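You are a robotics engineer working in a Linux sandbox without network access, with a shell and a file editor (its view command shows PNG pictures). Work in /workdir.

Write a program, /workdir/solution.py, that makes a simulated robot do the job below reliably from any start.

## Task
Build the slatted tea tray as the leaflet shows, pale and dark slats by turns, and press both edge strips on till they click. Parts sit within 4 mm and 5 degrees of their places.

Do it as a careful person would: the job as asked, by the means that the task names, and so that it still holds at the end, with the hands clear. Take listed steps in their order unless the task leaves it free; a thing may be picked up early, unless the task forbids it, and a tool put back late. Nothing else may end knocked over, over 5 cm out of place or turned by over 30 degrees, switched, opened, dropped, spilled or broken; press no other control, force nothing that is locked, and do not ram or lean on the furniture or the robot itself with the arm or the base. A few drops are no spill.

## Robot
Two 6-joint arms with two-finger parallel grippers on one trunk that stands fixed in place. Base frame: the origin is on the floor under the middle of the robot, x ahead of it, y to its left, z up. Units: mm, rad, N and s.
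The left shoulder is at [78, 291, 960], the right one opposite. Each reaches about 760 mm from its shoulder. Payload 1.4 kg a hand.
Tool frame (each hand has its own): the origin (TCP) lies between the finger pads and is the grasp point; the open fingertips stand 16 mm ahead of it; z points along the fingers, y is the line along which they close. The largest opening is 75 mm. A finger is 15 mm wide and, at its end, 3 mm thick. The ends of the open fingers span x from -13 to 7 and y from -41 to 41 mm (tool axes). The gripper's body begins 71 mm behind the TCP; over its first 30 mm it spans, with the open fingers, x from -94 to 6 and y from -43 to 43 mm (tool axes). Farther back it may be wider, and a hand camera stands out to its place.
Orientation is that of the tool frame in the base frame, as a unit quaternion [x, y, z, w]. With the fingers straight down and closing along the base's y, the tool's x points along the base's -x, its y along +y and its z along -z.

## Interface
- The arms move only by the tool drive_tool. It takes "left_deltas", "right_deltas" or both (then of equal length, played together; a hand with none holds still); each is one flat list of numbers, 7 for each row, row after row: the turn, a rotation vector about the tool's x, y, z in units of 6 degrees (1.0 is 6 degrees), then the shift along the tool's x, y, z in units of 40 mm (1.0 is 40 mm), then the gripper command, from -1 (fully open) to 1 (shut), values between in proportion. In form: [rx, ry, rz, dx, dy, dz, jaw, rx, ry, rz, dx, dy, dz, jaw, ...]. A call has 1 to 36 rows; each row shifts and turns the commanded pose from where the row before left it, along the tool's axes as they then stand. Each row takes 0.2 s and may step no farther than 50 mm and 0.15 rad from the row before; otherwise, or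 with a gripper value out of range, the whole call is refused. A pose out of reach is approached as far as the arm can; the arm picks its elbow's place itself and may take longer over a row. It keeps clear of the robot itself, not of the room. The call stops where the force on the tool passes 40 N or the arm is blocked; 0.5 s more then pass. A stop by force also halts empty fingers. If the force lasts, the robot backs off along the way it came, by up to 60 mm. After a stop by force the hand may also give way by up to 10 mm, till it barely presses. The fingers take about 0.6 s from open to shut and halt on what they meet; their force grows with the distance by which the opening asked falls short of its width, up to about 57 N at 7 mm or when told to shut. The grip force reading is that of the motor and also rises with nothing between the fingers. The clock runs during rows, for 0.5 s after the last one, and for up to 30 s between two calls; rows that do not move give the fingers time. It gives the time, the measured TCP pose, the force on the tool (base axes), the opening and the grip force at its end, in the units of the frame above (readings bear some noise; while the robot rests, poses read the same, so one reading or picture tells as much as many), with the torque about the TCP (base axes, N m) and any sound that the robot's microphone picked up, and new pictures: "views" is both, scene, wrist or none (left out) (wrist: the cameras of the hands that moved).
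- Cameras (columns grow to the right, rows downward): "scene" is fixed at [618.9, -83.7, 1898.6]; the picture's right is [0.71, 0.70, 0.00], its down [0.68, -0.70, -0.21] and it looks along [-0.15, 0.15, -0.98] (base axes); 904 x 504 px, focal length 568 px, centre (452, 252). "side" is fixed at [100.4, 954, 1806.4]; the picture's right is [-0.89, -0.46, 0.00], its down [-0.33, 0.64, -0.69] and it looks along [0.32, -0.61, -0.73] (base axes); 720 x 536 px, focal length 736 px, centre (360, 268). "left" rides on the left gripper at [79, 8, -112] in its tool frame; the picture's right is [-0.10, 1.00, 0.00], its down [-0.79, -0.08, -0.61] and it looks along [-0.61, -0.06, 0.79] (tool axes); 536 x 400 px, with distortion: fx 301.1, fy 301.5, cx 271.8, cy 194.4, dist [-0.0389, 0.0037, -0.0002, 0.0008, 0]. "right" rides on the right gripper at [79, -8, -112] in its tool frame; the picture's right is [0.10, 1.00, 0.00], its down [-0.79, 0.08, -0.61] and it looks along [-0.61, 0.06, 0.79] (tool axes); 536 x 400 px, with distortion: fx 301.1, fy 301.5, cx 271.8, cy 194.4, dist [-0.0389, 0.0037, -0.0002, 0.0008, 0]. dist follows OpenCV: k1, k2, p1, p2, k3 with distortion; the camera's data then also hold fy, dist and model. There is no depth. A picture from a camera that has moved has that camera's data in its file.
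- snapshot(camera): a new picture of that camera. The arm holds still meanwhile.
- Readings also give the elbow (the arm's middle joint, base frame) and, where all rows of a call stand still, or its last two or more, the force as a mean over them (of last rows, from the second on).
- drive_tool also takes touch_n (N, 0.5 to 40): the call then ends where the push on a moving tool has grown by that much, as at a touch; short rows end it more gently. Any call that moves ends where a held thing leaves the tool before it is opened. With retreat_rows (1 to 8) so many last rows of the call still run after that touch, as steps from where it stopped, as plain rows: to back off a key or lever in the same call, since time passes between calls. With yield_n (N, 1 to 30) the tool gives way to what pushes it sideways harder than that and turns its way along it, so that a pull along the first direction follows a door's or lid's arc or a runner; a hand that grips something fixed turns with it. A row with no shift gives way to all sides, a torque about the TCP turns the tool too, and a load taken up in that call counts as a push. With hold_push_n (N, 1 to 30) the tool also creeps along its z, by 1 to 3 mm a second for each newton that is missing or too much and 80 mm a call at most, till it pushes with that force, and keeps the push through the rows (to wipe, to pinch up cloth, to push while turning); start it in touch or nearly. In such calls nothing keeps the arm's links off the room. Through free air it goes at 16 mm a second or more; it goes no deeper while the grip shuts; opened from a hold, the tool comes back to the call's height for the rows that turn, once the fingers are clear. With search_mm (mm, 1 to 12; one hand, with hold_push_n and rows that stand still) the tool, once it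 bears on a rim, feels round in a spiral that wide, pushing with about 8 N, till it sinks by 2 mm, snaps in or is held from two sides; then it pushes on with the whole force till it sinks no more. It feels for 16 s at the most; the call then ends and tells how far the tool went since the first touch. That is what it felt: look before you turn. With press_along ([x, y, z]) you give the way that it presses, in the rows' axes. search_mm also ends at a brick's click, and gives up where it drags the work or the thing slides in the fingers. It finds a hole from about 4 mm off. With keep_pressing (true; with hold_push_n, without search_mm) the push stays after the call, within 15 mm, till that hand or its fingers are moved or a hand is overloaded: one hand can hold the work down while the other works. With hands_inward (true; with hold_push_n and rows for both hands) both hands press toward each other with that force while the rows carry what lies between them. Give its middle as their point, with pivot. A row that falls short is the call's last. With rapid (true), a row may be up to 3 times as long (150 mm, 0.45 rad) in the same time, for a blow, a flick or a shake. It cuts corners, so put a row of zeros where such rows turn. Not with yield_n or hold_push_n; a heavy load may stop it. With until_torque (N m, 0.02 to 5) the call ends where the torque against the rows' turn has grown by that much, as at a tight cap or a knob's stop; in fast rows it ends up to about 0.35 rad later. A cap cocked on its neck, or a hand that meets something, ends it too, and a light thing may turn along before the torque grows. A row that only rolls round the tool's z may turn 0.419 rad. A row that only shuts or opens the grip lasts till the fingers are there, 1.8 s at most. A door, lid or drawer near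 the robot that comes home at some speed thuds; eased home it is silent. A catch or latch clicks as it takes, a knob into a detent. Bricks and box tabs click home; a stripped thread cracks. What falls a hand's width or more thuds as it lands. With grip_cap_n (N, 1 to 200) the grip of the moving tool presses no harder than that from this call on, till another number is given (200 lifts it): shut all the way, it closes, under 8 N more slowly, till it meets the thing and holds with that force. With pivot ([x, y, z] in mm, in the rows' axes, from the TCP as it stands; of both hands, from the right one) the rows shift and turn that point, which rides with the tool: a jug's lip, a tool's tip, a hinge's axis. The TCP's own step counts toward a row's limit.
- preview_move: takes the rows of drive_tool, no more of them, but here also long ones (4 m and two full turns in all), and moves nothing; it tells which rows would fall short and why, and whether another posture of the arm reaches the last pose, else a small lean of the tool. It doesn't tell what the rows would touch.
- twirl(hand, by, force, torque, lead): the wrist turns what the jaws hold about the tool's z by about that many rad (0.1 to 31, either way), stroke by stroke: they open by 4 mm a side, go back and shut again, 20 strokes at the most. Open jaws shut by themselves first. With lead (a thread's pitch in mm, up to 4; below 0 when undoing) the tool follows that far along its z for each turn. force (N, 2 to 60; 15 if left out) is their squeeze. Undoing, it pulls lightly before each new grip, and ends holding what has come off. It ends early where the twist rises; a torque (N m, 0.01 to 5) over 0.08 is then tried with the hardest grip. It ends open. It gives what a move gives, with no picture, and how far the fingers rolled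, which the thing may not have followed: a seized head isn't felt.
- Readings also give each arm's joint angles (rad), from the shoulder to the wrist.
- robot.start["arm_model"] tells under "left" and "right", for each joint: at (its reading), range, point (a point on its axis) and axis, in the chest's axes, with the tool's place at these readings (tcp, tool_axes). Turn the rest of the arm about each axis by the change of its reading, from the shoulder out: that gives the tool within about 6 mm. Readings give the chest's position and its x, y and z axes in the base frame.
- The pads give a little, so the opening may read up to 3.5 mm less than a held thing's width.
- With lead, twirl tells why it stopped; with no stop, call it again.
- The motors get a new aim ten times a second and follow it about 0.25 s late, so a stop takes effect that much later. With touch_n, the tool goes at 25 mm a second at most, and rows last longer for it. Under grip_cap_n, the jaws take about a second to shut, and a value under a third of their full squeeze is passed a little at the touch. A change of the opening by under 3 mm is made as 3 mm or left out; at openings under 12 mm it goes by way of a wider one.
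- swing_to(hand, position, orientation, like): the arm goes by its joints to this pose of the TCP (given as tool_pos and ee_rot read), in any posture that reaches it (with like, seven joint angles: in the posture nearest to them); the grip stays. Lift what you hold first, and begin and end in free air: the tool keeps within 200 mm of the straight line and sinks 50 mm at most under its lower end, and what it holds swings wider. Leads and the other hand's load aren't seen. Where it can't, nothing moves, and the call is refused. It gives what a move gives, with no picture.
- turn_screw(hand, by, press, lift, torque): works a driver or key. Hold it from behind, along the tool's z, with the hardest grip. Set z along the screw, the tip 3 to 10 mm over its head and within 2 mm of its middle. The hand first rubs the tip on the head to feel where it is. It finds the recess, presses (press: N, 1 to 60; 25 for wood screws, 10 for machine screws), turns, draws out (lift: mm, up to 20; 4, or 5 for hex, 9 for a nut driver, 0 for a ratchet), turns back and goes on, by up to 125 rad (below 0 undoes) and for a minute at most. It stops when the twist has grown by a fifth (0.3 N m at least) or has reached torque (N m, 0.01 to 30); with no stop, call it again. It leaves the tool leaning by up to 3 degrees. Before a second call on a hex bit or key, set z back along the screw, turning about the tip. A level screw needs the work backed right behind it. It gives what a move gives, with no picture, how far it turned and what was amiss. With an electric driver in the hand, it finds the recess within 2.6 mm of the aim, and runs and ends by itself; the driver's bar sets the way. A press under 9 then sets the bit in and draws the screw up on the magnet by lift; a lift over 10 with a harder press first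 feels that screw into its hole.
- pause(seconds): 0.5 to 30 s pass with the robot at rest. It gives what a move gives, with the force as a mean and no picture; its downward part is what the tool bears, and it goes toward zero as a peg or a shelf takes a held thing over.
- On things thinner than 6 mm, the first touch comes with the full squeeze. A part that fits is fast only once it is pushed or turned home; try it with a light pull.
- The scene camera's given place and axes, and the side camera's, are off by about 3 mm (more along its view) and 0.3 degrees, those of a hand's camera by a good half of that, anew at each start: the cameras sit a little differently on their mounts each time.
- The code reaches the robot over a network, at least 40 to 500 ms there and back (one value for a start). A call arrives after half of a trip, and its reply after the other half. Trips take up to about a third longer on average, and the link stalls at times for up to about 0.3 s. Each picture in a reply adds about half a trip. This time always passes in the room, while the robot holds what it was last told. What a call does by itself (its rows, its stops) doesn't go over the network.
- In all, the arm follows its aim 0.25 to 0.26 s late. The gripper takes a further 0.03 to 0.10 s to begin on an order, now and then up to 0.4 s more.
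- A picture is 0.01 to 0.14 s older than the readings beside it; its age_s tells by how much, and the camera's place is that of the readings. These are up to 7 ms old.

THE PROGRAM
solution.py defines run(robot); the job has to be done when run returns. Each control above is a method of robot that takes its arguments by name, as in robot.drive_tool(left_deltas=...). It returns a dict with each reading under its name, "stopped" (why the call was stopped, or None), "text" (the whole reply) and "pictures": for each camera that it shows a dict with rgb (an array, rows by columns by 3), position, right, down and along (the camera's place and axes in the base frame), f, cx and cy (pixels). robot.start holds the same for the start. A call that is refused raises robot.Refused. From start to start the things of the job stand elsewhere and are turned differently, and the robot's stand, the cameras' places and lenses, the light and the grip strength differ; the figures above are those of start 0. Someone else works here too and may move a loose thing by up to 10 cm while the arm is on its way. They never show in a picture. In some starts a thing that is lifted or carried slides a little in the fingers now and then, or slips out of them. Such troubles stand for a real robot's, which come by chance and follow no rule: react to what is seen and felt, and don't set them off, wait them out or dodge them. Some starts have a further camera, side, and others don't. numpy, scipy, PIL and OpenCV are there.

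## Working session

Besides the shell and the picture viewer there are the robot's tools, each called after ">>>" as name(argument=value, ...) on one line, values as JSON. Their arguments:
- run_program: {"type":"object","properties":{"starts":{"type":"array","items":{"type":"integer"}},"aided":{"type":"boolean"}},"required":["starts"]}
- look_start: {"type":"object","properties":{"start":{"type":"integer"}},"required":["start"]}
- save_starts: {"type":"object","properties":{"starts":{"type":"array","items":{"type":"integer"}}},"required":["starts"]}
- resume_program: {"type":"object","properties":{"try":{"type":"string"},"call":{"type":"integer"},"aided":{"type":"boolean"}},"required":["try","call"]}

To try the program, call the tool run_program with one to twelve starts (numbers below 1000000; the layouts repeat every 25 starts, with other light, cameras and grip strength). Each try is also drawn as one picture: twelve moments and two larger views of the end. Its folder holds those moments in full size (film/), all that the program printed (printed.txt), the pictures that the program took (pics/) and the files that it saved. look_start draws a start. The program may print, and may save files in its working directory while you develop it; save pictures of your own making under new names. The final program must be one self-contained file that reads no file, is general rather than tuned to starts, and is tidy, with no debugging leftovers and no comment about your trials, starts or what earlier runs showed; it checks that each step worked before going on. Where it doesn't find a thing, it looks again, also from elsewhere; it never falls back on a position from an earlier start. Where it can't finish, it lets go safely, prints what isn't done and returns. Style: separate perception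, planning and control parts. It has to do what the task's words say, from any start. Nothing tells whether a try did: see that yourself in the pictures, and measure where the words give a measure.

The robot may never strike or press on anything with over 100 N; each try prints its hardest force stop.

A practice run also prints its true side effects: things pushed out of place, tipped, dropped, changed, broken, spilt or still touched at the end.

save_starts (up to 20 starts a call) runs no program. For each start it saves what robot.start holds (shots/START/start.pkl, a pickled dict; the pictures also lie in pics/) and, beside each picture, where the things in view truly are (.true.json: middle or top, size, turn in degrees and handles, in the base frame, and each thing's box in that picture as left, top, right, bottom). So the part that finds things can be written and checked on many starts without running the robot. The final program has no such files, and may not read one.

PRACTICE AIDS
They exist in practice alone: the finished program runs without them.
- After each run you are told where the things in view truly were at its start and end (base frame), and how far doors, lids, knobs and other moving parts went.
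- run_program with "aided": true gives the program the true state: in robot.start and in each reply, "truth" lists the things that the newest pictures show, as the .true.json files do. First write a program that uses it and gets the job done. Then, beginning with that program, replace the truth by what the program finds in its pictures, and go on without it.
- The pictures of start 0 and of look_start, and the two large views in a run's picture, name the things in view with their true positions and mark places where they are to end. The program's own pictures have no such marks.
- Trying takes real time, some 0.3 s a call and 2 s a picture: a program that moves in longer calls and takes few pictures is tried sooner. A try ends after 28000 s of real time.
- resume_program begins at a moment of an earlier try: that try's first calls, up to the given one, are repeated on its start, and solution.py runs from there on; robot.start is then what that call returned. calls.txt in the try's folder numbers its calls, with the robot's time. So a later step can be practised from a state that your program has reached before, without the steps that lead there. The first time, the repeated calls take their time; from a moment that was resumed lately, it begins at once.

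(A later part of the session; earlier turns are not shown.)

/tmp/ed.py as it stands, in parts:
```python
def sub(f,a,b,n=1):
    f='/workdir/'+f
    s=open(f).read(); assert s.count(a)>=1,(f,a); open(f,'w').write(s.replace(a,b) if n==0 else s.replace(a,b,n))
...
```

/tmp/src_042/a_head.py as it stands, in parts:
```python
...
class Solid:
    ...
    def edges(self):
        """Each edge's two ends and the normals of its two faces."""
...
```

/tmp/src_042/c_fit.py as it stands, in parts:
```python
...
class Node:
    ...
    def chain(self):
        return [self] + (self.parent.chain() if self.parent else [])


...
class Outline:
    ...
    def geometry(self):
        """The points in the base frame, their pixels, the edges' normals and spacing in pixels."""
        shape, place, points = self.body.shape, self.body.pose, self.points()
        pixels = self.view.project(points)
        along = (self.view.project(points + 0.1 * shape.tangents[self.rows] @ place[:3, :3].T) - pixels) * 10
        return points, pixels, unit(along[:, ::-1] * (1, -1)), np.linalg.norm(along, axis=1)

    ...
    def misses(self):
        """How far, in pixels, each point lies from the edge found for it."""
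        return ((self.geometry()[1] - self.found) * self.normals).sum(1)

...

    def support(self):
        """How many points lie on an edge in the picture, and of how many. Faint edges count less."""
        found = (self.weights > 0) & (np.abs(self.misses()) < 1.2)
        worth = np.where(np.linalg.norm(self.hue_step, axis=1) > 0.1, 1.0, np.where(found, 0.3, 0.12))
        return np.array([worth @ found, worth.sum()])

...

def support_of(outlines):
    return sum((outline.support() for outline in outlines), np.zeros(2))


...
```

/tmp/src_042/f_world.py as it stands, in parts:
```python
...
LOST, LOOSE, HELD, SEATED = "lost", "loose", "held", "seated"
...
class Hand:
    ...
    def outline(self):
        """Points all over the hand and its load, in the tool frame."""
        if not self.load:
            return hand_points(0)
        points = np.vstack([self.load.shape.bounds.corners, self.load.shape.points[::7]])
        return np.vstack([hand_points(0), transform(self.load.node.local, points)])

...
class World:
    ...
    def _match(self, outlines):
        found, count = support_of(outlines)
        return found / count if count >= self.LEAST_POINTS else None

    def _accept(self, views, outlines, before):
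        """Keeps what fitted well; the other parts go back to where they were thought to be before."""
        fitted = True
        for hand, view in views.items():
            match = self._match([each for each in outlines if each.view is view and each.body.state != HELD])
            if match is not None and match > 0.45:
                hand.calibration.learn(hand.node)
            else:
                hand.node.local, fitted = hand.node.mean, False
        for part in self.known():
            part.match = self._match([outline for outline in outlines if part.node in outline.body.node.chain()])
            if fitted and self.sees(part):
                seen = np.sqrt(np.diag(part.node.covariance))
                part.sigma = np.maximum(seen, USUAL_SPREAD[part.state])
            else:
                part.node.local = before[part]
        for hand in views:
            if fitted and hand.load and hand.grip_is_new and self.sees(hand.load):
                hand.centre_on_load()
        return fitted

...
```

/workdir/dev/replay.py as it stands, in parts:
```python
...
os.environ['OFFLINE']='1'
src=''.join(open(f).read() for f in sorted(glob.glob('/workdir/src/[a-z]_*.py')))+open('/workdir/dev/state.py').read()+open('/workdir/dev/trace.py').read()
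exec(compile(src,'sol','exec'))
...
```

```bash
cd /workdir && python3 - <<'EOF'
import sys; sys.path.insert(0,'/workdir/dev')
from ed import *
sub('src/c_fit.py','''    def support(self):
        """How many points lie on an edge in the picture, and of how many. Faint edges count less."""
        found = (self.weights > 0) & (np.abs(self.misses()) < 1.2)
        worth = np.where(np.linalg.norm(self.hue_step, axis=1) > 0.1, 1.0, np.where(found, 0.3, 0.12))
''','''    def support(self, by_length=False):
        """How many points lie on an edge in the picture, and of how many. Faint edges count less.

        By length, so do points that crowd together in the picture, where blur hides fine edges.
        """
        found = (self.weights > 0) & (np.abs(self.misses()) < 1.2)
        worth = np.where(np.linalg.norm(self.hue_step, axis=1) > 0.1, 1.0, np.where(found, 0.3, 0.12))
        if by_length:
            worth *= np.minimum(self.geometry()[3] / 6, 1)
''')
sub('src/c_fit.py','''def support_of(outlines):
    return sum((outline.support() for outline in outlines), np.zeros(2))''','''def support_of(outlines, by_length=False):
    return sum((outline.support(by_length) for outline in outlines), np.zeros(2))''')
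sub('src/f_world.py','''            part.match = self._match([outline for outline in outlines if part.node in outline.body.node.chain()])
''','''            own = [outline for outline in outlines if part.node in outline.body.node.chain()]
            part.match = self._match(own)
            if part.state == HELD and part.match is not None:
                part.match = max(part.match, np.divide(*support_of(own, by_length=True)))
''')
EOF
diff -r /tmp/src_042 src | grep -c '^[<>]'; dev/b; python3 dev/replay.py 043_start118 33; cat /tmp/rp/trace.txt 2>/dev/null | tail -2
```

```text
18
2456 lines
   0.0 #0  LOOK 33 ok l[ 0.1  0.4 -0.6][ 0.2 -0.2 -0. ] r[-0.1 -0.1 -0.1][-0.1  0.  -0. ] grip[-0.  -0.   0.1][ 0.2 -0.1 -0. ] M70 fr88 be70
```

>>> run_program(starts=[125,127,132,133,134,135,136,137,139,142,145,148])

```text
start 125: the program ran to its end; ended at 941 s after 574 calls; force stops 0; side effects: none; picture: runs/044_start125/film.png
truly, at the start (base frame, mm): tea tray frame middle [542.0, 103.0, 775.0], turned -89.0 degrees; drip pan middle [523.0, 425.0, 751.0], turned -3.0 degrees; notched bearer middle [515.0, 328.0, 750.0], turned 0.0 degrees; notched bearer middle [509.0, 292.0, 750.0], turned 2.0 degrees; pale slat middle [351.0, -231.0, 746.0], turned -102.0 degrees; dark slat middle [557.0, -184.0, 746.0], turned -90.0 degrees; pale slat middle [409.0, -201.0, 746.0], turned -92.0 degrees; dark slat middle [615.0, -160.0, 746.0], turned -98.0 degrees; pale slat middle [456.0, -192.0, 746.0], turned -90.0 degrees; dark slat middle [744.0, -114.0, 746.0], turned 33.0 degrees; pale slat middle [511.0, -203.0, 746.0], turned -92.0 degrees; edge strip middle [342.0, 90.0, 746.0], turned -94.0 degrees; edge strip middle [405.0, 98.0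, 746.0], turned -90.0 degrees
truly, at the end (base frame, mm): tea tray frame middle [429.0, 99.0, 775.0], turned -90.0 degrees; drip pan middle [430.0, 100.0, 763.0], turned -90.0 degrees; notched bearer middle [389.0, 99.0, 786.0], turned -90.0 degrees; notched bearer middle [469.0, 98.0, 786.0], turned -90.0 degrees; pale slat middle [428.0, 61.0, 794.0], turned 179.0 degrees; dark slat middle [428.0, 25.0, 794.0], turned 179.0 degrees; pale slat middle [428.0, 210.0, 794.0], turned -1.0 degrees; dark slat middle [430.0, 99.0, 794.0], turned 179.0 degrees; pale slat middle [429.0, -12.0, 794.0], turned 0.0 degrees; dark slat middle [428.0, 172.0, 794.0], turned -1.0 degrees; pale slat middle [428.0, 136.0, 794.0], turned 179.0 degrees; edge strip middle [505.0, 99.0, 807.0], turned -90.0 degrees; edge strip middle [353.0, 99.0, 807.0], turned -90.0 degrees; short upright middle [457.0, 580.0, 790.0], turned -90.0 degrees; short upright middle [457.0, 640.0, 790.0], turned -90.0 degrees; short upright middle [457.0, 700.0, 790.0], turned -90.0 degrees
The tray is built.
END cpu 85 wall 1117 12 seated 2 clicked

start 127: the program ran to its end; ended at 985 s after 625 calls; force stops 0; side effects: none; picture: runs/044_start127/film.png
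truly, at the start (base frame, mm): tea tray frame middle [573.0, 84.0, 775.0], turned -91.0 degrees; drip pan middle [450.0, 453.0, 751.0], turned -3.0 degrees; notched bearer middle [480.0, 325.0, 750.0], turned 2.0 degrees; notched bearer middle [516.0, 283.0, 750.0], turned -1.0 degrees; pale slat middle [349.0, -180.0, 746.0], turned -77.0 degrees; dark slat middle [551.0, -177.0, 746.0], turned -92.0 degrees; pale slat middle [407.0, -188.0, 746.0], turned -89.0 degrees; dark slat middle [601.0, -172.0, 746.0], turned -97.0 degrees; pale slat middle [458.0, -255.0, 746.0], turned 83.0 degrees; dark slat middle [759.0, -190.0, 746.0], turned 59.0 degrees; pale slat middle [507.0, -180.0, 746.0], turned -91.0 degrees; edge strip middle [333.0, 128.0, 746.0], turned 91.0 degrees; edge strip middle [430.0, 57.0, 746.0], turned -95.0 degrees
truly, at the end (base frame, mm): tea tray frame middle [424.0, 78.0, 775.0], turned -89.0 degrees; drip pan middle [425.0, 79.0, 763.0], turned -89.0 degrees; notched bearer middle [464.0, 79.0, 786.0], turned -89.0 degrees; notched bearer middle [384.0, 77.0, 786.0], turned -89.0 degrees; pale slat middle [424.0, 41.0, 794.0], turned 1.0 degrees; dark slat middle [424.0, 4.0, 794.0], turned -179.0 degrees; pale slat middle [425.0, -33.0, 794.0], turned -179.0 degrees; dark slat middle [423.0, 78.0, 794.0], turned -179.0 degrees; pale slat middle [423.0, 115.0, 794.0], turned 1.0 degrees; dark slat middle [423.0, 152.0, 794.0], turned 1.0 degrees; pale slat middle [421.0, 189.0, 794.0], turned -179.0 degrees; edge strip middle [348.0, 77.0, 807.0], turned 91.0 degrees; edge strip middle [500.0, 79.0, 807.0], turned -89.0 degrees; short upright middle [457.0, 580.0, 790.0], turned -90.0 degrees; short upright middle [457.0, 640.0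, 790.0], turned -90.0 degrees; short upright middle [457.0, 700.0, 790.0], turned -90.0 degrees
The tray is built.
END cpu 100 wall 1181 12 seated 2 clicked

start 132: the program ran to its end; ended at 1129 s after 663 calls; force stops 0; side effects: none; picture: runs/044_start132/film.png
truly, at the start (base frame, mm): tea tray frame middle [550.0, -53.0, 775.0], turned -89.0 degrees; drip pan middle [481.0, 280.0, 751.0], turned 4.0 degrees; notched bearer middle [518.0, 169.0, 750.0], turned 1.0 degrees; notched bearer middle [468.0, 130.0, 750.0], turned 0.0 degrees; pale slat middle [363.0, -339.0, 746.0], turned -89.0 degrees; dark slat middle [559.0, -329.0, 746.0], turned -89.0 degrees; pale slat middle [411.0, -311.0, 746.0], turned -91.0 degrees; dark slat middle [633.0, -323.0, 746.0], turned -95.0 degrees; pale slat middle [459.0, -353.0, 746.0], turned -87.0 degrees; dark slat middle [719.0, -287.0, 746.0], turned 99.0 degrees; pale slat middle [515.0, -353.0, 746.0], turned -89.0 degrees; edge strip middle [349.0, -51.0, 746.0], turned -87.0 degrees; edge strip middle [421.0, -67.0, 746.0], turned -90.0 degrees
truly, at the end (base frame, mm): tea tray frame middle [427.0, -51.0, 775.0], turned -90.0 degrees; drip pan middle [428.0, -50.0, 763.0], turned -91.0 degrees; notched bearer middle [387.0, -51.0, 786.0], turned -90.0 degrees; notched bearer middle [466.0, -51.0, 786.0], turned -90.0 degrees; pale slat middle [426.0, -14.0, 794.0], turned -1.0 degrees; dark slat middle [425.0, -51.0, 794.0], turned 179.0 degrees; pale slat middle [425.0, -88.0, 794.0], turned -1.0 degrees; dark slat middle [426.0, 23.0, 794.0], turned 179.0 degrees; pale slat middle [424.0, -162.0, 794.0], turned -1.0 degrees; dark slat middle [425.0, -125.0, 794.0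], turned 179.0 degrees; pale slat middle [426.0, 60.0, 794.0], turned -1.0 degrees; edge strip middle [351.0, -50.0, 807.0], turned -90.0 degrees; edge strip middle [503.0, -51.0, 807.0], turned -90.0 degrees; short upright middle [457.0, 550.0, 790.0], turned -90.0 degrees; short upright middle [457.0, 490.0, 790.0], turned -90.0 degrees; short shelf board middle [367.0, 695.0, 746.0], turned -90.0 degrees
Setback: the frame is not where it was
Setback: left arm: the bearer slipped out
The tray is built.
END cpu 111 wall 1323 12 seated 2 clicked

start 133: the program ran to its end; ended at 1316 s after 660 calls; force stops 0; side effects: none; picture: runs/044_start133/film.png
truly, at the start (base frame, mm): tea tray frame middle [564.0, 32.0, 775.0], turned -102.0 degrees; drip pan middle [549.0, 410.0, 751.0], turned -2.0 degrees; notched bearer middle [465.0, 301.0, 750.0], turned -6.0 degrees; notched bearer middle [484.0, 233.0, 750.0], turned -2.0 degrees; pale slat middle [337.0, -197.0, 746.0], turned -91.0 degrees; dark slat middle [563.0, -244.0, 746.0], turned -89.0 degrees; pale slat middle [404.0, -196.0, 746.0], turned -95.0 degrees; dark slat middle [611.0, -239.0, 746.0], turned -88.0 degrees; pale slat middle [455.0, -242.0, 746.0], turned -92.0 degrees; dark slat middle [712.0, -255.0, 746.0], turned 13.0 degrees; pale slat middle [502.0, -221.0, 746.0], turned -91.0 degrees; edge strip middle [360.0, 44.0, 746.0], turned -90.0 degrees; edge strip middle [411.0, 45.0, 746.0], turned -90.0 degrees
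truly, at the end (base frame, mm): tea tray frame middle [425.0, 36.0, 775.0], turned -89.0 degrees; drip pan middle [427.0, 37.0, 763.0], turned -89.0 degrees; notched bearer middle [385.0, 35.0, 786.0], turned -89.0 degrees; notched bearer middle [466.0, 36.0, 786.0], turned -89.0 degrees; pale slat middle [425.0, -1.0, 794.0], turned -179.0 degrees; dark slat middle [425.0, -39.0, 794.0], turned 0.0 degrees; pale slat middle [425.0, -75.0, 794.0], turned -179.0 degrees; dark slat middle [425.0, 35.0, 794.0], turned 0.0 degrees; pale slat middle [423.0, 147.0, 794.0], turned -179.0 degrees; dark slat middle [423.0, 110.0, 794.0], turned 1.0 degrees; pale slat middle [423.0, 72.0, 794.0], turned -180.0 degrees; edge strip middle [350.0, 35.0, 807.0], turned -89.0 degrees; edge strip middle [351.0, 541.0, 746.0], turned 91.0 degrees; short upright middle [457.0, 530.0, 790.0], turned -90.0 degrees; short upright middle [457.0, 590.0, 790.0], turned -90.0 degrees; short upright middle [457.0, 650.0, 790.0], turned -90.0 degrees
Setback: the drip pan is not where it was
Setback: left arm: the edge strip slipped out
Setback: the edge strip is not where it was
Setback: right arm: the pale slat slipped out
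Setback: the edge strip did not click
Setback: the edge strip did not click
Setback: the edge strip did not click
Not done: 1 x edge strip not in place; edge strip not clicked home
END cpu 103 wall 1446 11 seated 0 clicked

start 134: the program ran to its end; ended at 1210 s after 630 calls; force stops 0; side effects: none; picture: runs/044_start134/film.png
truly, at the start (base frame, mm): tea tray frame middle [582.0, 35.0, 775.0], turned -84.0 degrees; drip pan middle [452.0, 405.0, 751.0], turned 1.0 degrees; notched bearer middle [516.0, 293.0, 750.0], turned -6.0 degrees; notched bearer middle [488.0, 226.0, 750.0], turned 2.0 degrees; pale slat middle [339.0, -233.0, 746.0], turned -86.0 degrees; dark slat middle [560.0, -214.0, 746.0], turned -96.0 degrees; pale slat middle [409.0, -249.0, 746.0], turned -92.0 degrees; dark slat middle [617.0, -236.0, 746.0], turned -85.0 degrees; pale slat middle [458.0, -233.0, 746.0], turned -91.0 degrees; dark slat middle [752.0, -236.0, 746.0], turned 74.0 degrees; pale slat middle [508.0, -216.0, 746.0], turned -88.0 degrees; edge strip middle [339.0, 19.0, 746.0], turned -86.0 degrees; edge strip middle [407.0, -1.0, 746.0], turned -90.0 degrees
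truly, at the end (base frame, mm): tea tray frame middle [422.0, 27.0, 775.0], turned -90.0 degrees; drip pan middle [424.0, 27.0, 763.0], turned -90.0 degrees; notched bearer middle [462.0, 28.0, 786.0], turned -90.0 degrees; notched bearer middle [381.0, 28.0, 786.0], turned -90.0 degrees; pale slat middle [421.0, -9.0, 794.0], turned 0.0 degrees; dark slat middle [421.0, 28.0, 794.0], turned -180.0 degrees; pale slat middle [422.0, 65.0, 794.0], turned 0.0 degrees; dark slat middle [420.0, -46.0, 794.0], turned 0.0 degrees; pale slat middle [420.0, -83.0, 794.0], turned 0.0 degrees; dark slat middle [420.0, 102.0, 794.0], turned 0.0 degrees; pale slat middle [421.0, 139.0, 794.0], turned -180.0 degrees; edge strip middle [346.0, 27.0, 807.0], turned -90.0 degrees; edge strip middle [498.0, 27.0, 807.0], turned -90.0 degrees; short upright middle [457.0, 530.0, 790.0], turned -90.0 degrees; short upright middle [457.0, 590.0, 790.0], turned -90.0 degrees; short upright middle [457.0, 650.0, 790.0], turned -90.0 degrees
Setback: left arm: the edge strip slipped out
The tray is built.
END cpu 106 wall 1344 12 seated 2 clicked

start 135: the program ran to its end; ended at 868 s after 532 calls; force stops 0; side effects: none; picture: runs/044_start135/film.png
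truly, at the start (base frame, mm): tea tray frame middle [547.0, 37.0, 775.0], turned -87.0 degrees; drip pan middle [543.0, 394.0, 751.0], turned 1.0 degrees; notched bearer middle [538.0, 276.0, 750.0], turned -3.0 degrees; notched bearer middle [461.0, 238.0, 750.0], turned 1.0 degrees; pale slat middle [342.0, -223.0, 746.0], turned -86.0 degrees; dark slat middle [560.0, -213.0, 746.0], turned -90.0 degrees; pale slat middle [407.0, -252.0, 746.0], turned -99.0 degrees; dark slat middle [615.0, -220.0, 746.0], turned -80.0 degrees; pale slat middle [457.0, -234.0, 746.0], turned -90.0 degrees; dark slat middle [684.0, -220.0, 746.0], turned 105.0 degrees; pale slat middle [504.0, -237.0, 746.0], turned -92.0 degrees; edge strip middle [337.0, 59.0, 746.0], turned -100.0 degrees; edge strip middle [411.0, 45.0, 746.0], turned -90.0 degrees
truly, at the end (base frame, mm): tea tray frame middle [428.0, 32.0, 775.0], turned -90.0 degrees; drip pan middle [430.0, 31.0, 763.0], turned -90.0 degrees; notched bearer middle [468.0, 32.0, 786.0], turned -90.0 degrees; notched bearer middle [387.0, 32.0, 786.0], turned -90.0 degrees; pale slat middle [427.0, -79.0, 794.0], turned 0.0 degrees; dark slat middle [426.0, 32.0, 794.0], turned -180.0 degrees; pale slat middle [428.0, 68.0, 794.0], turned -180.0 degrees; dark slat middle [426.0, -42.0, 794.0], turned 0.0 degrees; pale slat middle [426.0, -5.0, 794.0], turned 0.0 degrees; dark slat middle [426.0, 106.0, 794.0], turned -180.0 degrees; pale slat middle [427.0, 143.0, 794.0], turned -180.0 degrees; edge strip middle [504.0, 32.0, 807.0], turned -90.0 degrees; edge strip middle [352.0, 32.0, 807.0], turned -90.0 degrees; short upright middle [457.0, 530.0, 790.0], turned -90.0 degrees; tall upright middle [553.0, 530.0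, 826.0], turned -90.0 degrees; slotted block middle [505.0, 590.0, 750.0], turned -90.0 degrees
The tray is built.
END cpu 89 wall 1045 12 seated 2 clicked

start 136: the program ran to its end; ended at 1047 s after 588 calls; force stops 0; side effects: none; picture: runs/044_start136/film.png
truly, at the start (base frame, mm): tea tray frame middle [559.0, 53.0, 775.0], turned 94.0 degrees; drip pan middle [560.0, 390.0, 751.0], turned 176.0 degrees; notched bearer middle [516.0, 278.0, 750.0], turned -4.0 degrees; notched bearer middle [515.0, 235.0, 750.0], turned 0.0 degrees; pale slat middle [356.0, -180.0, 746.0], turned -89.0 degrees; dark slat middle [559.0, -240.0, 746.0], turned -92.0 degrees; pale slat middle [411.0, -238.0, 746.0], turned -88.0 degrees; dark slat middle [608.0, -215.0, 746.0], turned -89.0 degrees; pale slat middle [458.0, -204.0, 746.0], turned -92.0 degrees; dark slat middle [672.0, -262.0, 746.0], turned 102.0 degrees; pale slat middle [507.0, -194.0, 746.0], turned -95.0 degrees; edge strip middle [364.0, 66.0, 746.0], turned 90.0 degrees; edge strip middle [411.0, 45.0, 746.0], turned -90.0 degrees
truly, at the end (base frame, mm): tea tray frame middle [420.0, 48.0, 775.0], turned 90.0 degrees; drip pan middle [419.0, 48.0, 763.0], turned 90.0 degrees; notched bearer middle [379.0, 48.0, 786.0], turned -90.0 degrees; notched bearer middle [460.0, 48.0, 786.0], turned -90.0 degrees; pale slat middle [419.0, -63.0, 794.0], turned -180.0 degrees; dark slat middle [419.0, -26.0, 794.0], turned -180.0 degrees; pale slat middle [420.0, 85.0, 794.0], turned -180.0 degrees; dark slat middle [419.0, 48.0, 794.0], turned 0.0 degrees; pale slat middle [419.0, 159.0, 794.0], turned -180.0 degrees; dark slat middle [419.0, 122.0, 794.0],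 turned -180.0 degrees; pale slat middle [419.0, 11.0, 794.0], turned -180.0 degrees; edge strip middle [496.0, 48.0, 807.0], turned 90.0 degrees; edge strip middle [344.0, 47.0, 807.0], turned -90.0 degrees; short upright middle [457.0, 530.0, 790.0], turned -90.0 degrees; short upright middle [457.0, 590.0, 790.0], turned -90.0 degrees; short upright middle [457.0, 650.0, 790.0], turned -90.0 degrees
The tray is built.
END cpu 92 wall 1216 12 seated 2 clicked

start 137: the program ran to its end; ended at 1240 s after 763 calls; force stops 0; side effects: none; picture: runs/044_start137/film.png
truly, at the start (base frame, mm): tea tray frame middle [566.0, 27.0, 775.0], turned -97.0 degrees; drip pan middle [570.0, 399.0, 751.0], turned 6.0 degrees; notched bearer middle [502.0, 282.0, 750.0], turned -4.0 degrees; notched bearer middle [548.0, 222.0, 750.0], turned 2.0 degrees; pale slat middle [354.0, -260.0, 746.0], turned -90.0 degrees; dark slat middle [563.0, -234.0, 746.0], turned -91.0 degrees; pale slat middle [402.0, -227.0, 746.0], turned -97.0 degrees; dark slat middle [607.0, -221.0, 746.0], turned -90.0 degrees; pale slat middle [457.0, -234.0, 746.0], turned -90.0 degrees; dark slat middle [691.0, -222.0, 746.0], turned -67.0 degrees; pale slat middle [510.0, -238.0, 746.0], turned -91.0 degrees; edge strip middle [346.0, 62.0, 746.0], turned -84.0 degrees; edge strip middle [417.0, 16.0, 746.0], turned -89.0 degrees
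truly, at the end (base frame, mm): tea tray frame middle [424.0, 23.0, 775.0], turned -90.0 degrees; drip pan middle [425.0, 23.0, 763.0], turned -90.0 degrees; notched bearer middle [383.0, 23.0, 786.0], turned -90.0 degrees; notched bearer middle [464.0, 23.0, 786.0], turned -90.0 degrees; pale slat middle [423.0, 61.0, 794.0], turned -180.0 degrees; dark slat middle [423.0, 24.0, 794.0], turned -180.0 degrees; pale slat middle [423.0, -14.0, 794.0], turned 180.0 degrees; dark slat middle [423.0, -51.0, 794.0], turned 0.0 degrees; pale slat middle [423.0, -88.0, 794.0], turned 0.0 degrees; dark slat middle [423.0, 97.0, 794.0], turned 0.0 degrees; pale slat middle [424.0, 135.0, 794.0], turned -180.0 degrees; edge strip middle [500.0, 23.0, 807.0], turned -90.0 degrees; edge strip middle [348.0, 23.0, 807.0], turned -90.0 degrees; short upright middle [457.0, 530.0, 790.0], turned -90.0 degrees; short upright middle [457.0, 590.0, 790.0], turned -90.0 degrees; short upright middle [457.0, 650.0, 790.0], turned -90.0 degrees
Setback: the edge strip is not where it was
Setback: the edge strip does not go in
The tray is built.
END cpu 117 wall 1651 12 seated 2 clicked

start 139: the program ran to its end; ended at 1110 s after 595 calls; force stops 0; side effects: none; picture: runs/044_start139/film.png
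truly, at the start (base frame, mm): tea tray frame middle [582.0, 18.0, 775.0], turned 96.0 degrees; drip pan middle [542.0, 400.0, 751.0], turned 4.0 degrees; notched bearer middle [500.0, 285.0, 750.0], turned 5.0 degrees; notched bearer middle [476.0, 222.0, 750.0], turned 7.0 degrees; pale slat middle [353.0, -239.0, 746.0], turned -98.0 degrees; dark slat middle [566.0, -251.0, 746.0], turned -91.0 degrees; pale slat middle [415.0, -258.0, 746.0], turned -92.0 degrees; dark slat middle [617.0, -261.0, 746.0], turned -95.0 degrees; pale slat middle [462.0, -231.0, 746.0], turned -89.0 degrees; dark slat middle [774.0, -185.0, 746.0], turned -173.0 degrees; pale slat middle [522.0, -240.0, 746.0], turned -91.0 degrees; edge strip middle [359.0, 34.0, 746.0], turned -90.0 degrees; edge strip middle [408.0, 28.0, 746.0], turned -90.0 degrees
truly, at the end (base frame, mm): tea tray frame middle [425.0, 11.0, 775.0], turned 90.0 degrees; drip pan middle [427.0, 12.0, 763.0], turned -90.0 degrees; notched bearer middle [385.0, 11.0, 786.0], turned -90.0 degrees; notched bearer middle [465.0, 11.0, 786.0], turned -90.0 degrees; pale slat middle [424.0, -26.0, 794.0], turned -180.0 degrees; dark slat middle [424.0, -63.0, 794.0], turned 0.0 degrees; pale slat middle [425.0, -100.0, 794.0], turned 0.0 degrees; dark slat middle [424.0, 11.0, 794.0], turned 180.0 degrees; pale slat middle [426.0, 48.0, 794.0], turned 0.0 degrees; dark slat middle [424.0, 85.0, 794.0], turned -180.0 degrees; pale slat middle [426.0, 122.0, 794.0], turned -180.0 degrees; edge strip middle [501.0, 11.0, 807.0], turned -90.0 degrees; edge strip middle [349.0, 11.0, 807.0], turned -90.0 degrees; short upright middle [457.0, 530.0, 790.0], turned -90.0 degrees; short upright middle [457.0, 590.0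, 790.0], turned -90.0 degrees; short upright middle [457.0, 650.0, 790.0], turned -90.0 degrees
The tray is built.
END cpu 90 wall 1297 12 seated 2 clicked

start 142: the program ran to its end; ended at 1648 s after 890 calls; force stops 0; side effects: none; picture: runs/044_start142/film.png
truly, at the start (base frame, mm): tea tray frame middle [569.0, -87.0, 775.0], turned -93.0 degrees; drip pan middle [487.0, 303.0, 751.0], turned 1.0 degrees; notched bearer middle [461.0, 187.0, 750.0], turned -3.0 degrees; notched bearer middle [529.0, 136.0, 750.0], turned 2.0 degrees; pale slat middle [348.0, -353.0, 746.0], turned -88.0 degrees; dark slat middle [580.0, -343.0, 746.0], turned -97.0 degrees; pale slat middle [404.0, -346.0, 746.0], turned -86.0 degrees; dark slat middle [637.0, -331.0, 746.0], turned 88.0 degrees; pale slat middle [457.0, -334.0, 746.0], turned -90.0 degrees; dark slat middle [782.0, -374.0, 746.0], turned 21.0 degrees; pale slat middle [499.0, -336.0, 746.0], turned -88.0 degrees; edge strip middle [348.0, -77.0, 746.0], turned -88.0 degrees; edge strip middle [420.0, -50.0, 746.0], turned -83.0 degrees
truly, at the end (base frame, mm): tea tray frame middle [426.0, -49.0, 775.0], turned -90.0 degrees; drip pan middle [428.0, -48.0, 763.0], turned -90.0 degrees; notched bearer middle [386.0, -50.0, 786.0], turned -90.0 degrees; notched bearer middle [467.0, -48.0, 786.0], turned -90.0 degrees; pale slat middle [425.0, -12.0, 794.0], turned 1.0 degrees; dark slat middle [425.0, 25.0, 794.0], turned -179.0 degrees; pale slat middle [425.0, -160.0, 794.0], turned 1.0 degrees; dark slat middle [425.0, -123.0, 794.0], turned -179.0 degrees; pale slat middle [425.0, -86.0, 794.0], turned 1.0 degrees; dark slat middle [425.0, -49.0, 794.0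], turned 0.0 degrees; pale slat middle [425.0, 62.0, 794.0], turned 0.0 degrees; edge strip middle [350.0, -49.0, 807.0], turned -90.0 degrees; edge strip middle [502.0, -49.0, 807.0], turned -90.0 degrees; short upright middle [457.0, 550.0, 790.0], turned -90.0 degrees; short upright middle [457.0, 490.0, 790.0], turned -90.0 degrees; short shelf board middle [367.0, 695.0, 746.0], turned -90.0 degrees
Setback: the edge strip does not go in
The tray is built.
END cpu 112 wall 2143 12 seated 2 clicked

start 145: the program ran to its end; ended at 1277 s after 763 calls; force stops 0; side effects: none; picture: runs/044_start145/film.png
truly, at the start (base frame, mm): tea tray frame middle [643.0, 108.0, 775.0], turned -93.0 degrees; drip pan middle [544.0, 447.0, 751.0], turned 3.0 degrees; notched bearer middle [506.0, 338.0, 750.0], turned 0.0 degrees; notched bearer middle [513.0, 294.0, 750.0], turned -4.0 degrees; pale slat middle [383.0, -209.0, 746.0], turned -93.0 degrees; dark slat middle [579.0, -210.0, 746.0], turned -106.0 degrees; pale slat middle [462.0, -214.0, 746.0], turned -88.0 degrees; dark slat middle [688.0, -171.0, 746.0], turned -96.0 degrees; pale slat middle [507.0, -184.0, 746.0], turned -90.0 degrees; dark slat middle [770.0, -226.0, 746.0], turned 93.0 degrees; pale slat middle [563.0, -85.0, 746.0], turned 2.0 degrees; edge strip middle [389.0, 73.0, 746.0], turned -88.0 degrees; edge strip middle [463.0, 95.0, 746.0], turned -89.0 degrees
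truly, at the end (base frame, mm): tea tray frame middle [455.0, 97.0, 775.0], turned -90.0 degrees; drip pan middle [457.0, 97.0, 763.0], turned -90.0 degrees; notched bearer middle [416.0, 97.0, 786.0], turned -90.0 degrees; notched bearer middle [495.0, 97.0, 786.0], turned -90.0 degrees; pale slat middle [455.0, -14.0, 794.0], turned 180.0 degrees; dark slat middle [454.0, 23.0, 794.0], turned 180.0 degrees; pale slat middle [454.0, 60.0, 794.0], turned 180.0 degrees; dark slat middle [455.0, 97.0, 794.0], turned 180.0 degrees; pale slat middle [454.0, 134.0, 794.0], turned 180.0 degrees; dark slat middle [455.0, 171.0, 794.0], turned 180.0 degrees; pale slat middle [454.0, 208.0, 794.0], turned 0.0 degrees; edge strip middle [531.0, 97.0, 807.0], turned -90.0 degrees; edge strip middle [379.0, 97.0, 807.0], turned -90.0 degrees; short upright middle [507.0, 580.0, 790.0], turned -90.0 degrees; short upright middle [507.0, 640.0, 790.0], turned -90.0 degrees; short upright middle [507.0, 700.0, 790.0], turned -90.0 degrees
Setback: the dark slat does not go in
The tray is built.
END cpu 123 wall 1572 12 seated 2 clicked

start 148: the program ran to its end; ended at 712 s after 373 calls; force stops 0; side effects: tt bearer0 is still touched; picture: runs/044_start148/film.png
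truly, at the start (base frame, mm): tea tray frame middle [568.0, 89.0, 775.0], turned -98.0 degrees; drip pan middle [576.0, 436.0, 751.0], turned 2.0 degrees; notched bearer middle [565.0, 330.0, 750.0], turned -179.0 degrees; notched bearer middle [548.0, 289.0, 750.0], turned 0.0 degrees; pale slat middle [349.0, -174.0, 746.0], turned -104.0 degrees; dark slat middle [558.0, -205.0, 746.0], turned -86.0 degrees; pale slat middle [410.0, -203.0, 746.0], turned -91.0 degrees; dark slat middle [607.0, -177.0, 746.0], turned -91.0 degrees; pale slat middle [464.0, -180.0, 746.0], turned -88.0 degrees; dark slat middle [725.0, -179.0, 746.0], turned -28.0 degrees; pale slat middle [507.0, -180.0, 746.0], turned -91.0 degrees; edge strip middle [349.0, 167.0, 746.0], turned -92.0 degrees; edge strip middle [408.0, 111.0, 746.0], turned -89.0 degrees
truly, at the end (base frame, mm): tea tray frame middle [432.0, 72.0, 775.0], turned -89.0 degrees; drip pan middle [431.0, 73.0, 763.0], turned -90.0 degrees; notched bearer middle [461.0, 261.0, 962.0], turned 87.0 degrees; notched bearer middle [472.0, 73.0, 786.0], turned -90.0 degrees; pale slat middle [349.0, -174.0, 746.0], turned -104.0 degrees; dark slat middle [558.0, -205.0, 746.0], turned -86.0 degrees; pale slat middle [410.0, -203.0, 746.0], turned -91.0 degrees; dark slat middle [607.0, -177.0, 746.0], turned -91.0 degrees; pale slat middle [464.0, -180.0, 746.0], turned -88.0 degrees; dark slat middle [725.0, -179.0, 746.0], turned -28.0 degrees; pale slat middle [507.0, -180.0, 746.0], turned -91.0 degrees; edge strip middle [516.0, 385.0, 746.0], turned 0.0 degrees; edge strip middle [354.0, 585.0, 746.0], turned 89.0 degrees; tall upright middle [553.0, 580.0, 826.0], turned -90.0 degrees; short upright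 middle [457.0, 580.0, 790.0], turned -90.0 degrees; leaflet middle [864.0, 118.0, 873.0], turned -94.0 degrees
Setback: the bearer has shifted in the fingers
Setback: the bearer does not go in
Setback: something is in the way of the bearer
Setback: the left arm cannot reach
Setback: the left arm cannot reach
Setback: the left arm cannot reach
Setback: the left arm cannot reach
Setback: the left arm cannot reach
Setback: the left arm cannot reach
Not done: 1 x bearer not in place; 4 x pale slat not in place; 3 x dark slat not in place; 2 x edge strip not in place
END cpu 82 wall 947 2 seated 0 clicked
```

```bash
cd /workdir && python3 dev/summ.py 044_start148 | cut -c1-230; grep -n "MISHAP\|TEXT" runs/044_start148/trace.txt | cut -c1-330
```

```text
== 044_start148
L1 survey | 70s c10 in0 w0 lk1-6 
L20 strip(401 108|-88) left off0 p15 ->(346 580|90) plNone | 47s c15 in0 w0 lk7-10  HIGH FAILED9
L42 pull_frame (475 67|90) | 33s c10 in0 w0 lk11-12  HIGH
L56 pan(567 435|2) left off0 p15 ->(481 72 752|-88) pl0 | 60s c21 in1 w0 lk13-19  seat[0.9 -0.9 -3.4 0.9 -2.2 0.1]
L87 strip(342 165|87) left off0 p5 ->(508 382|0) plNone | 35s c14 in0 w0 lk20-23 
L108 pull_frame (421 72|90) | 24s c11 in0 w0 lk24-25 
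L122 bearer(541 288|-0) left off0 p10 ->(466 71 775|-89) pl0 | 58s c22 in1 w2 lk26-31 
L156 bearer(557 329|1) left off0 p10 ->(385 70 775|-89) pl1 | 74s c24 in1 w2 lk32-39  SLID [1 -0 1] [0 7 -0.] 4s !the bearer has shifted in the fingers
L196 recover | 45s c13 in0 w0 lk40-41 
L215 bearer(562 234|-91) left off0 p15 ->(385 70 775|-89) pl1 | 213s c71 in4 w10 lk42-56  SLID [-2 -0 2] [0 8 0] 2s SLID [-2 -0. 2] [-0 8 -0] 3s SLID [-1 -0 2.] [0 7 0] 1s !the bearer does not go in
L322 recover | 13s c6 in0 w0 lk57-57  SLID [2 -0 5] [-0 27 0] 0s !something is in the way of the bearer
L333 recover | 7s c4 in0 w0 lk  HIGH !the left arm cannot reach
L341 recover | 4s c4 in0 w0 lk  HIGH !the left arm cannot reach
L349 recover | 4s c4 in0 w0 lk  HIGH !the left arm cannot reach
L357 recover | 17s c9 in0 w0 lk  HIGH !the left arm cannot reach HIGH !the left arm cannot reach HIGH !the left arm cannot reach
195: 405.4 #211   MISHAP the bearer has shifted in the fingers
321: 664.9 #344   MISHAP the bearer does not go in
332: 678.4 #352    MISHAP something is in the way of the bearer
340: 685.6 #356    MISHAP the left arm cannot reach
348: 690.0 #360    MISHAP the left arm cannot reach
356: 694.6 #364    MISHAP the left arm cannot reach
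364: 699.2 #368    MISHAP the left arm cannot reach
369: 701.5 #370   MISHAP the left arm cannot reach
374: 703.8 #372   MISHAP the left arm cannot reach
```

```bash
cd /workdir && cat src/h_control.py
```

```text
# ======================================================================================
# Control: moving one arm
# ======================================================================================

class Mishap(Exception):
    """A step did not turn out as it should."""


class Impasse(Exception):
    """The job cannot go on."""


def eased(count):
    """Shares of a way, for a move that starts and ends gently."""
    shares = np.arange(1, count + 1) / count
    return shares * shares * (3 - 2 * shares)


def miss_between(actual, wanted):
    """The shift and the turn, in base axes, from one pose to another."""
    return np.r_[wanted[:3, 3] - actual[:3, 3], rotation_vector(wanted[:3, :3] @ actual[:3, :3].T)]


def nudged(matrix, miss):
    return pose(matrix[:3, 3] + miss[:3], rotation(miss[3:]) @ matrix[:3, :3])


class Arm:
    """Moves a hand to true poses. The trim makes up for what friction and load keep it short by."""

    LEAST_ROOM, CALM_ROOM = 2.5, 7.0    # of reach; a nearly straight arm sways

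    def __init__(self, robot, world, hand):
        self.robot, self.world, self.hand = robot, world, hand
        self.command, self.trim, self.jaw = hand.reading, np.zeros(6), -1.0
        self.force, self.heard, self.overstretched = np.zeros(3), "", False

    def drive(self, commands, rests=0):
        """Sends the commanded pose through these, and then rests so many rows."""
        rows = []
        for command in commands:
            step = step_between(self.command, command)
            count = int(max(np.linalg.norm(step[:3]) / 46, np.linalg.norm(step[3:]) / 0.14)) + 1
            for _ in range(count):
                step = step_between(self.command, command) / count
                rows.append([*step[3:] / (6 * DEG), *step[:3] / 40, self.jaw])
                self.command, count = self.command @ step_pose(step), count - 1
        rows += [[0] * 6 + [self.jaw]] * rests
        self.heard = ""
        for first in range(0, len(rows), 36):
            deltas = [float(number) for row in rows[first:first + 36] for number in row]
            self._call(self.robot.drive_tool, **{self.hand.name + "_deltas": deltas}, views="none")
            if self.overstretched:
                raise Mishap(f"the {self.hand.name} elbow has passed through straight")

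    def _call(self, control, **arguments):
        """Uses a control of the robot, takes in its readings, and raises a mishap if anything is amiss."""
        hand = self.hand
        try:
            reply = control(**arguments)
        except self.robot.Refused as refusal:
            self.command = hand.reading
            raise Mishap(f"{hand.name} arm: {refusal}") from refusal
        hand.note(hand.reading_in(reply))
        self.overstretched = reply[hand.name + "_joint angles"][3] < hand.kinematics.straight_elbow - 2 * DEG
        hand.opening, self.force = reply[hand.name + "_opening"], np.array(reply[hand.name + "_wrist_force"])
        self.heard += str(reply.get("heard") or "")
        trouble = reply["stopped"] or ("out of reach" if "out of reach" in reply["text"] else None)
        if trouble:
            self.command, self.trim = hand.reading, np.zeros(6)
        if hand.load and ("left the tool" in reply["text"] or hand.opening < hand.load.kind.grip_width - 5):
            trouble = f"the {hand.load.kind.name} slipped out"
            hand.drop_load()
        if trouble:
            raise Mishap(f"{hand.name} arm: {trouble}")

    def set_opening(self, opening):
        """The fingers go there with the next move."""
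        self.jaw = float(np.clip(1 - opening / 37.5, -1, 1))

    def open_to(self, opening):
        self.set_opening(opening)
        self.drive([], rests=3)

    def _reachable(self, command, room=LEAST_ROOM):
        command = self.hand.kinematics.within_reach(command, room)
        if command is None:
            raise Mishap(f"the {self.hand.name} arm cannot reach")
        return command

    def _command_for(self, tool, room=LEAST_ROOM):
        return self._reachable(nudged(self.hand.calibration.reading_for(tool), self.trim), room)

    def _line(self, start, end, pace):
        step = step_between(start, end)
        count = int(np.ceil(max(np.linalg.norm(step[:3]) / pace, np.linalg.norm(step[3:]) / 0.06, 1)))
        return [self._reachable(blend(start, end, share)) for share in eased(count + (count > 1))]

    def slide(self, tool, pace=12.0, rests=0, room=LEAST_ROOM):
        """Goes in a straight line, at so many mm a row."""
        self.drive(self._line(self.command, self._command_for(tool, room), pace), rests)

    def _raised(self, tool, floor=CLEAR_Z):
        """The pose, lifted if need be till the hand and its load are over a height."""
        return shifted(tool, max(0, floor - transform(tool, self.hand.outline())[:, 2].min()) * UP)

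    def rise(self):
        self.slide(self._raised(self.hand.pose), pace=16)

    def _way_to(self, tool, floor):
        """Commands that rise over a height, swing round the arm's base, and come down toward a pose."""
        kinematics, calibration = self.hand.kinematics, self.hand.calibration
        lifted, commands = self._raised(self.hand.pose, floor), []
        if lifted[2, 3] > self.hand.pose[2, 3] + 4:
            commands = self._line(self.command, self._command_for(lifted), 16)
        over, goal = (self._reachable(calibration.reading_for(self._raised(tool, z)), self.CALM_ROOM)
                      for z in (floor, CLEAR_Z))
        start, end = kinematics.polar(commands[-1] if commands else self.command), kinematics.polar(over)
        way = np.abs(end - start)
        count = int(max(np.linalg.norm(way[:3] * (500, 1, 1)) / 28, np.linalg.norm(way[3:]) / 0.085)) + 3
        commands += [self._reachable(kinematics.from_polar(*(start + share * (end - start))), self.CALM_ROOM)
                     for share in eased(count)]
        return commands + (self._line(over, goal, 16) if over[2, 3] > goal[2, 3] + 1 else [])

    def _brushes_foreign_things(self, commands):
        outline = self.hand.outline()
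        points = np.vstack([transform(self.hand.calibration.true_pose(command), outline) for command in commands])
        return grown(self.world.foreign, 12)[cells_of(points[points[:, 2] < HIGH_Z])].any()

    def travel(self, tool):
        """Goes over to a pose, or to over it if it lies low; by a high way if other things stand near."""
        commands = self._way_to(tool, CLEAR_Z)
        if self._brushes_foreign_things(commands):
            commands = self._way_to(tool, HIGH_Z)
        self.trim = np.zeros(6)
        self.drive(commands, rests=1)
        miss = miss_between(self.hand.reading, self.command)
        if np.linalg.norm(miss[:3]) > 11 or np.linalg.norm(miss[3:]) > 2 * DEG:
            self.command = self.hand.reading

    def settle(self, tool, shift=1.0, turn=0.4 * DEG, tries=4, upright=2.0, gain=0.8):
        """Trims the command till the hand is at the pose. Height and tilt count less by upright."""
        for attempt in range(tries + 1):
            miss = miss_between(self.hand.pose, tool)
            weighed = miss / (1, 1, upright, upright, upright, 1)
            if np.linalg.norm(weighed[:3]) < shift and np.linalg.norm(weighed[3:]) < turn:
                return True
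            if attempt < tries:
                self.drive(self._line(self.command, self._reachable(nudged(self.command, gain * miss)), 10))
                self.trim = miss_between(self.hand.calibration.reading_for(tool), self.command)
        return False

    @property
    def lag(self):
        """How far the hand stands over its command."""
        return self.hand.reading[2, 3] - self.command[2, 3]

    def steer(self, tool):
        """Trims toward a pose that lies no higher than the hand, without ever drawing the command up."""
        miss = 0.7 * miss_between(self.hand.pose, tool)
        miss[2] = min(miss[2] * 1.2, 0)
        self.drive(self._line(self.command, self._reachable(nudged(self.command, miss)), 5))
        self.trim = miss_between(self.hand.reading, self.command)
        self.trim[2] = np.clip(self.trim[2], -4.5, -2)

    def follow(self, tools):
        """Goes through these poses, one a row."""
        self.drive([self._command_for(tool) for tool in tools])

    def ease(self):
        """Takes the push off a hand that has been lowered onto something."""
        self.drive([shifted(self.command, max(0, self.lag - 4) * UP)])

    def relax(self):
        """Brings the command back to where the hand is, so that it stops pushing."""
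        self.trim = np.zeros(6)
        self.drive(self._line(self.command, self.hand.reading, 10))

    def _swing(self, goal):
        self._call(self.robot.swing_to, hand=self.hand.name, position=goal[:3, 3].tolist(),
                   orientation=Rotation.from_matrix(goal[:3, :3]).as_quat().tolist())
        self.command = self.hand.reading

    def bend_elbow(self):
        """An overstretched elbow has to come back when the hand rises with its wrist bent to the stop."""
        kinematics = self.hand.kinematics
        self._swing(self._reachable(shifted(self.hand.reading, 120 * UP), 30))
        if self.overstretched:
            self._swing(kinematics.from_polar(kinematics.polar(self.hand.reading)[0], 400, 960, 0))

    def picture(self):
        """A picture of the hand's camera, once the arm is still."""
        hand = self.hand
        for _ in range(4):
            picture = self.robot.snapshot(camera=hand.name)["pictures"][hand.name]
            reading = camera_pose(picture) @ inverse(hand.mount)
            moved = np.linalg.norm((reading - hand.reading)[:3, 3])
            hand.note(reading)
            if moved < 1.0:
                break
        return picture
```

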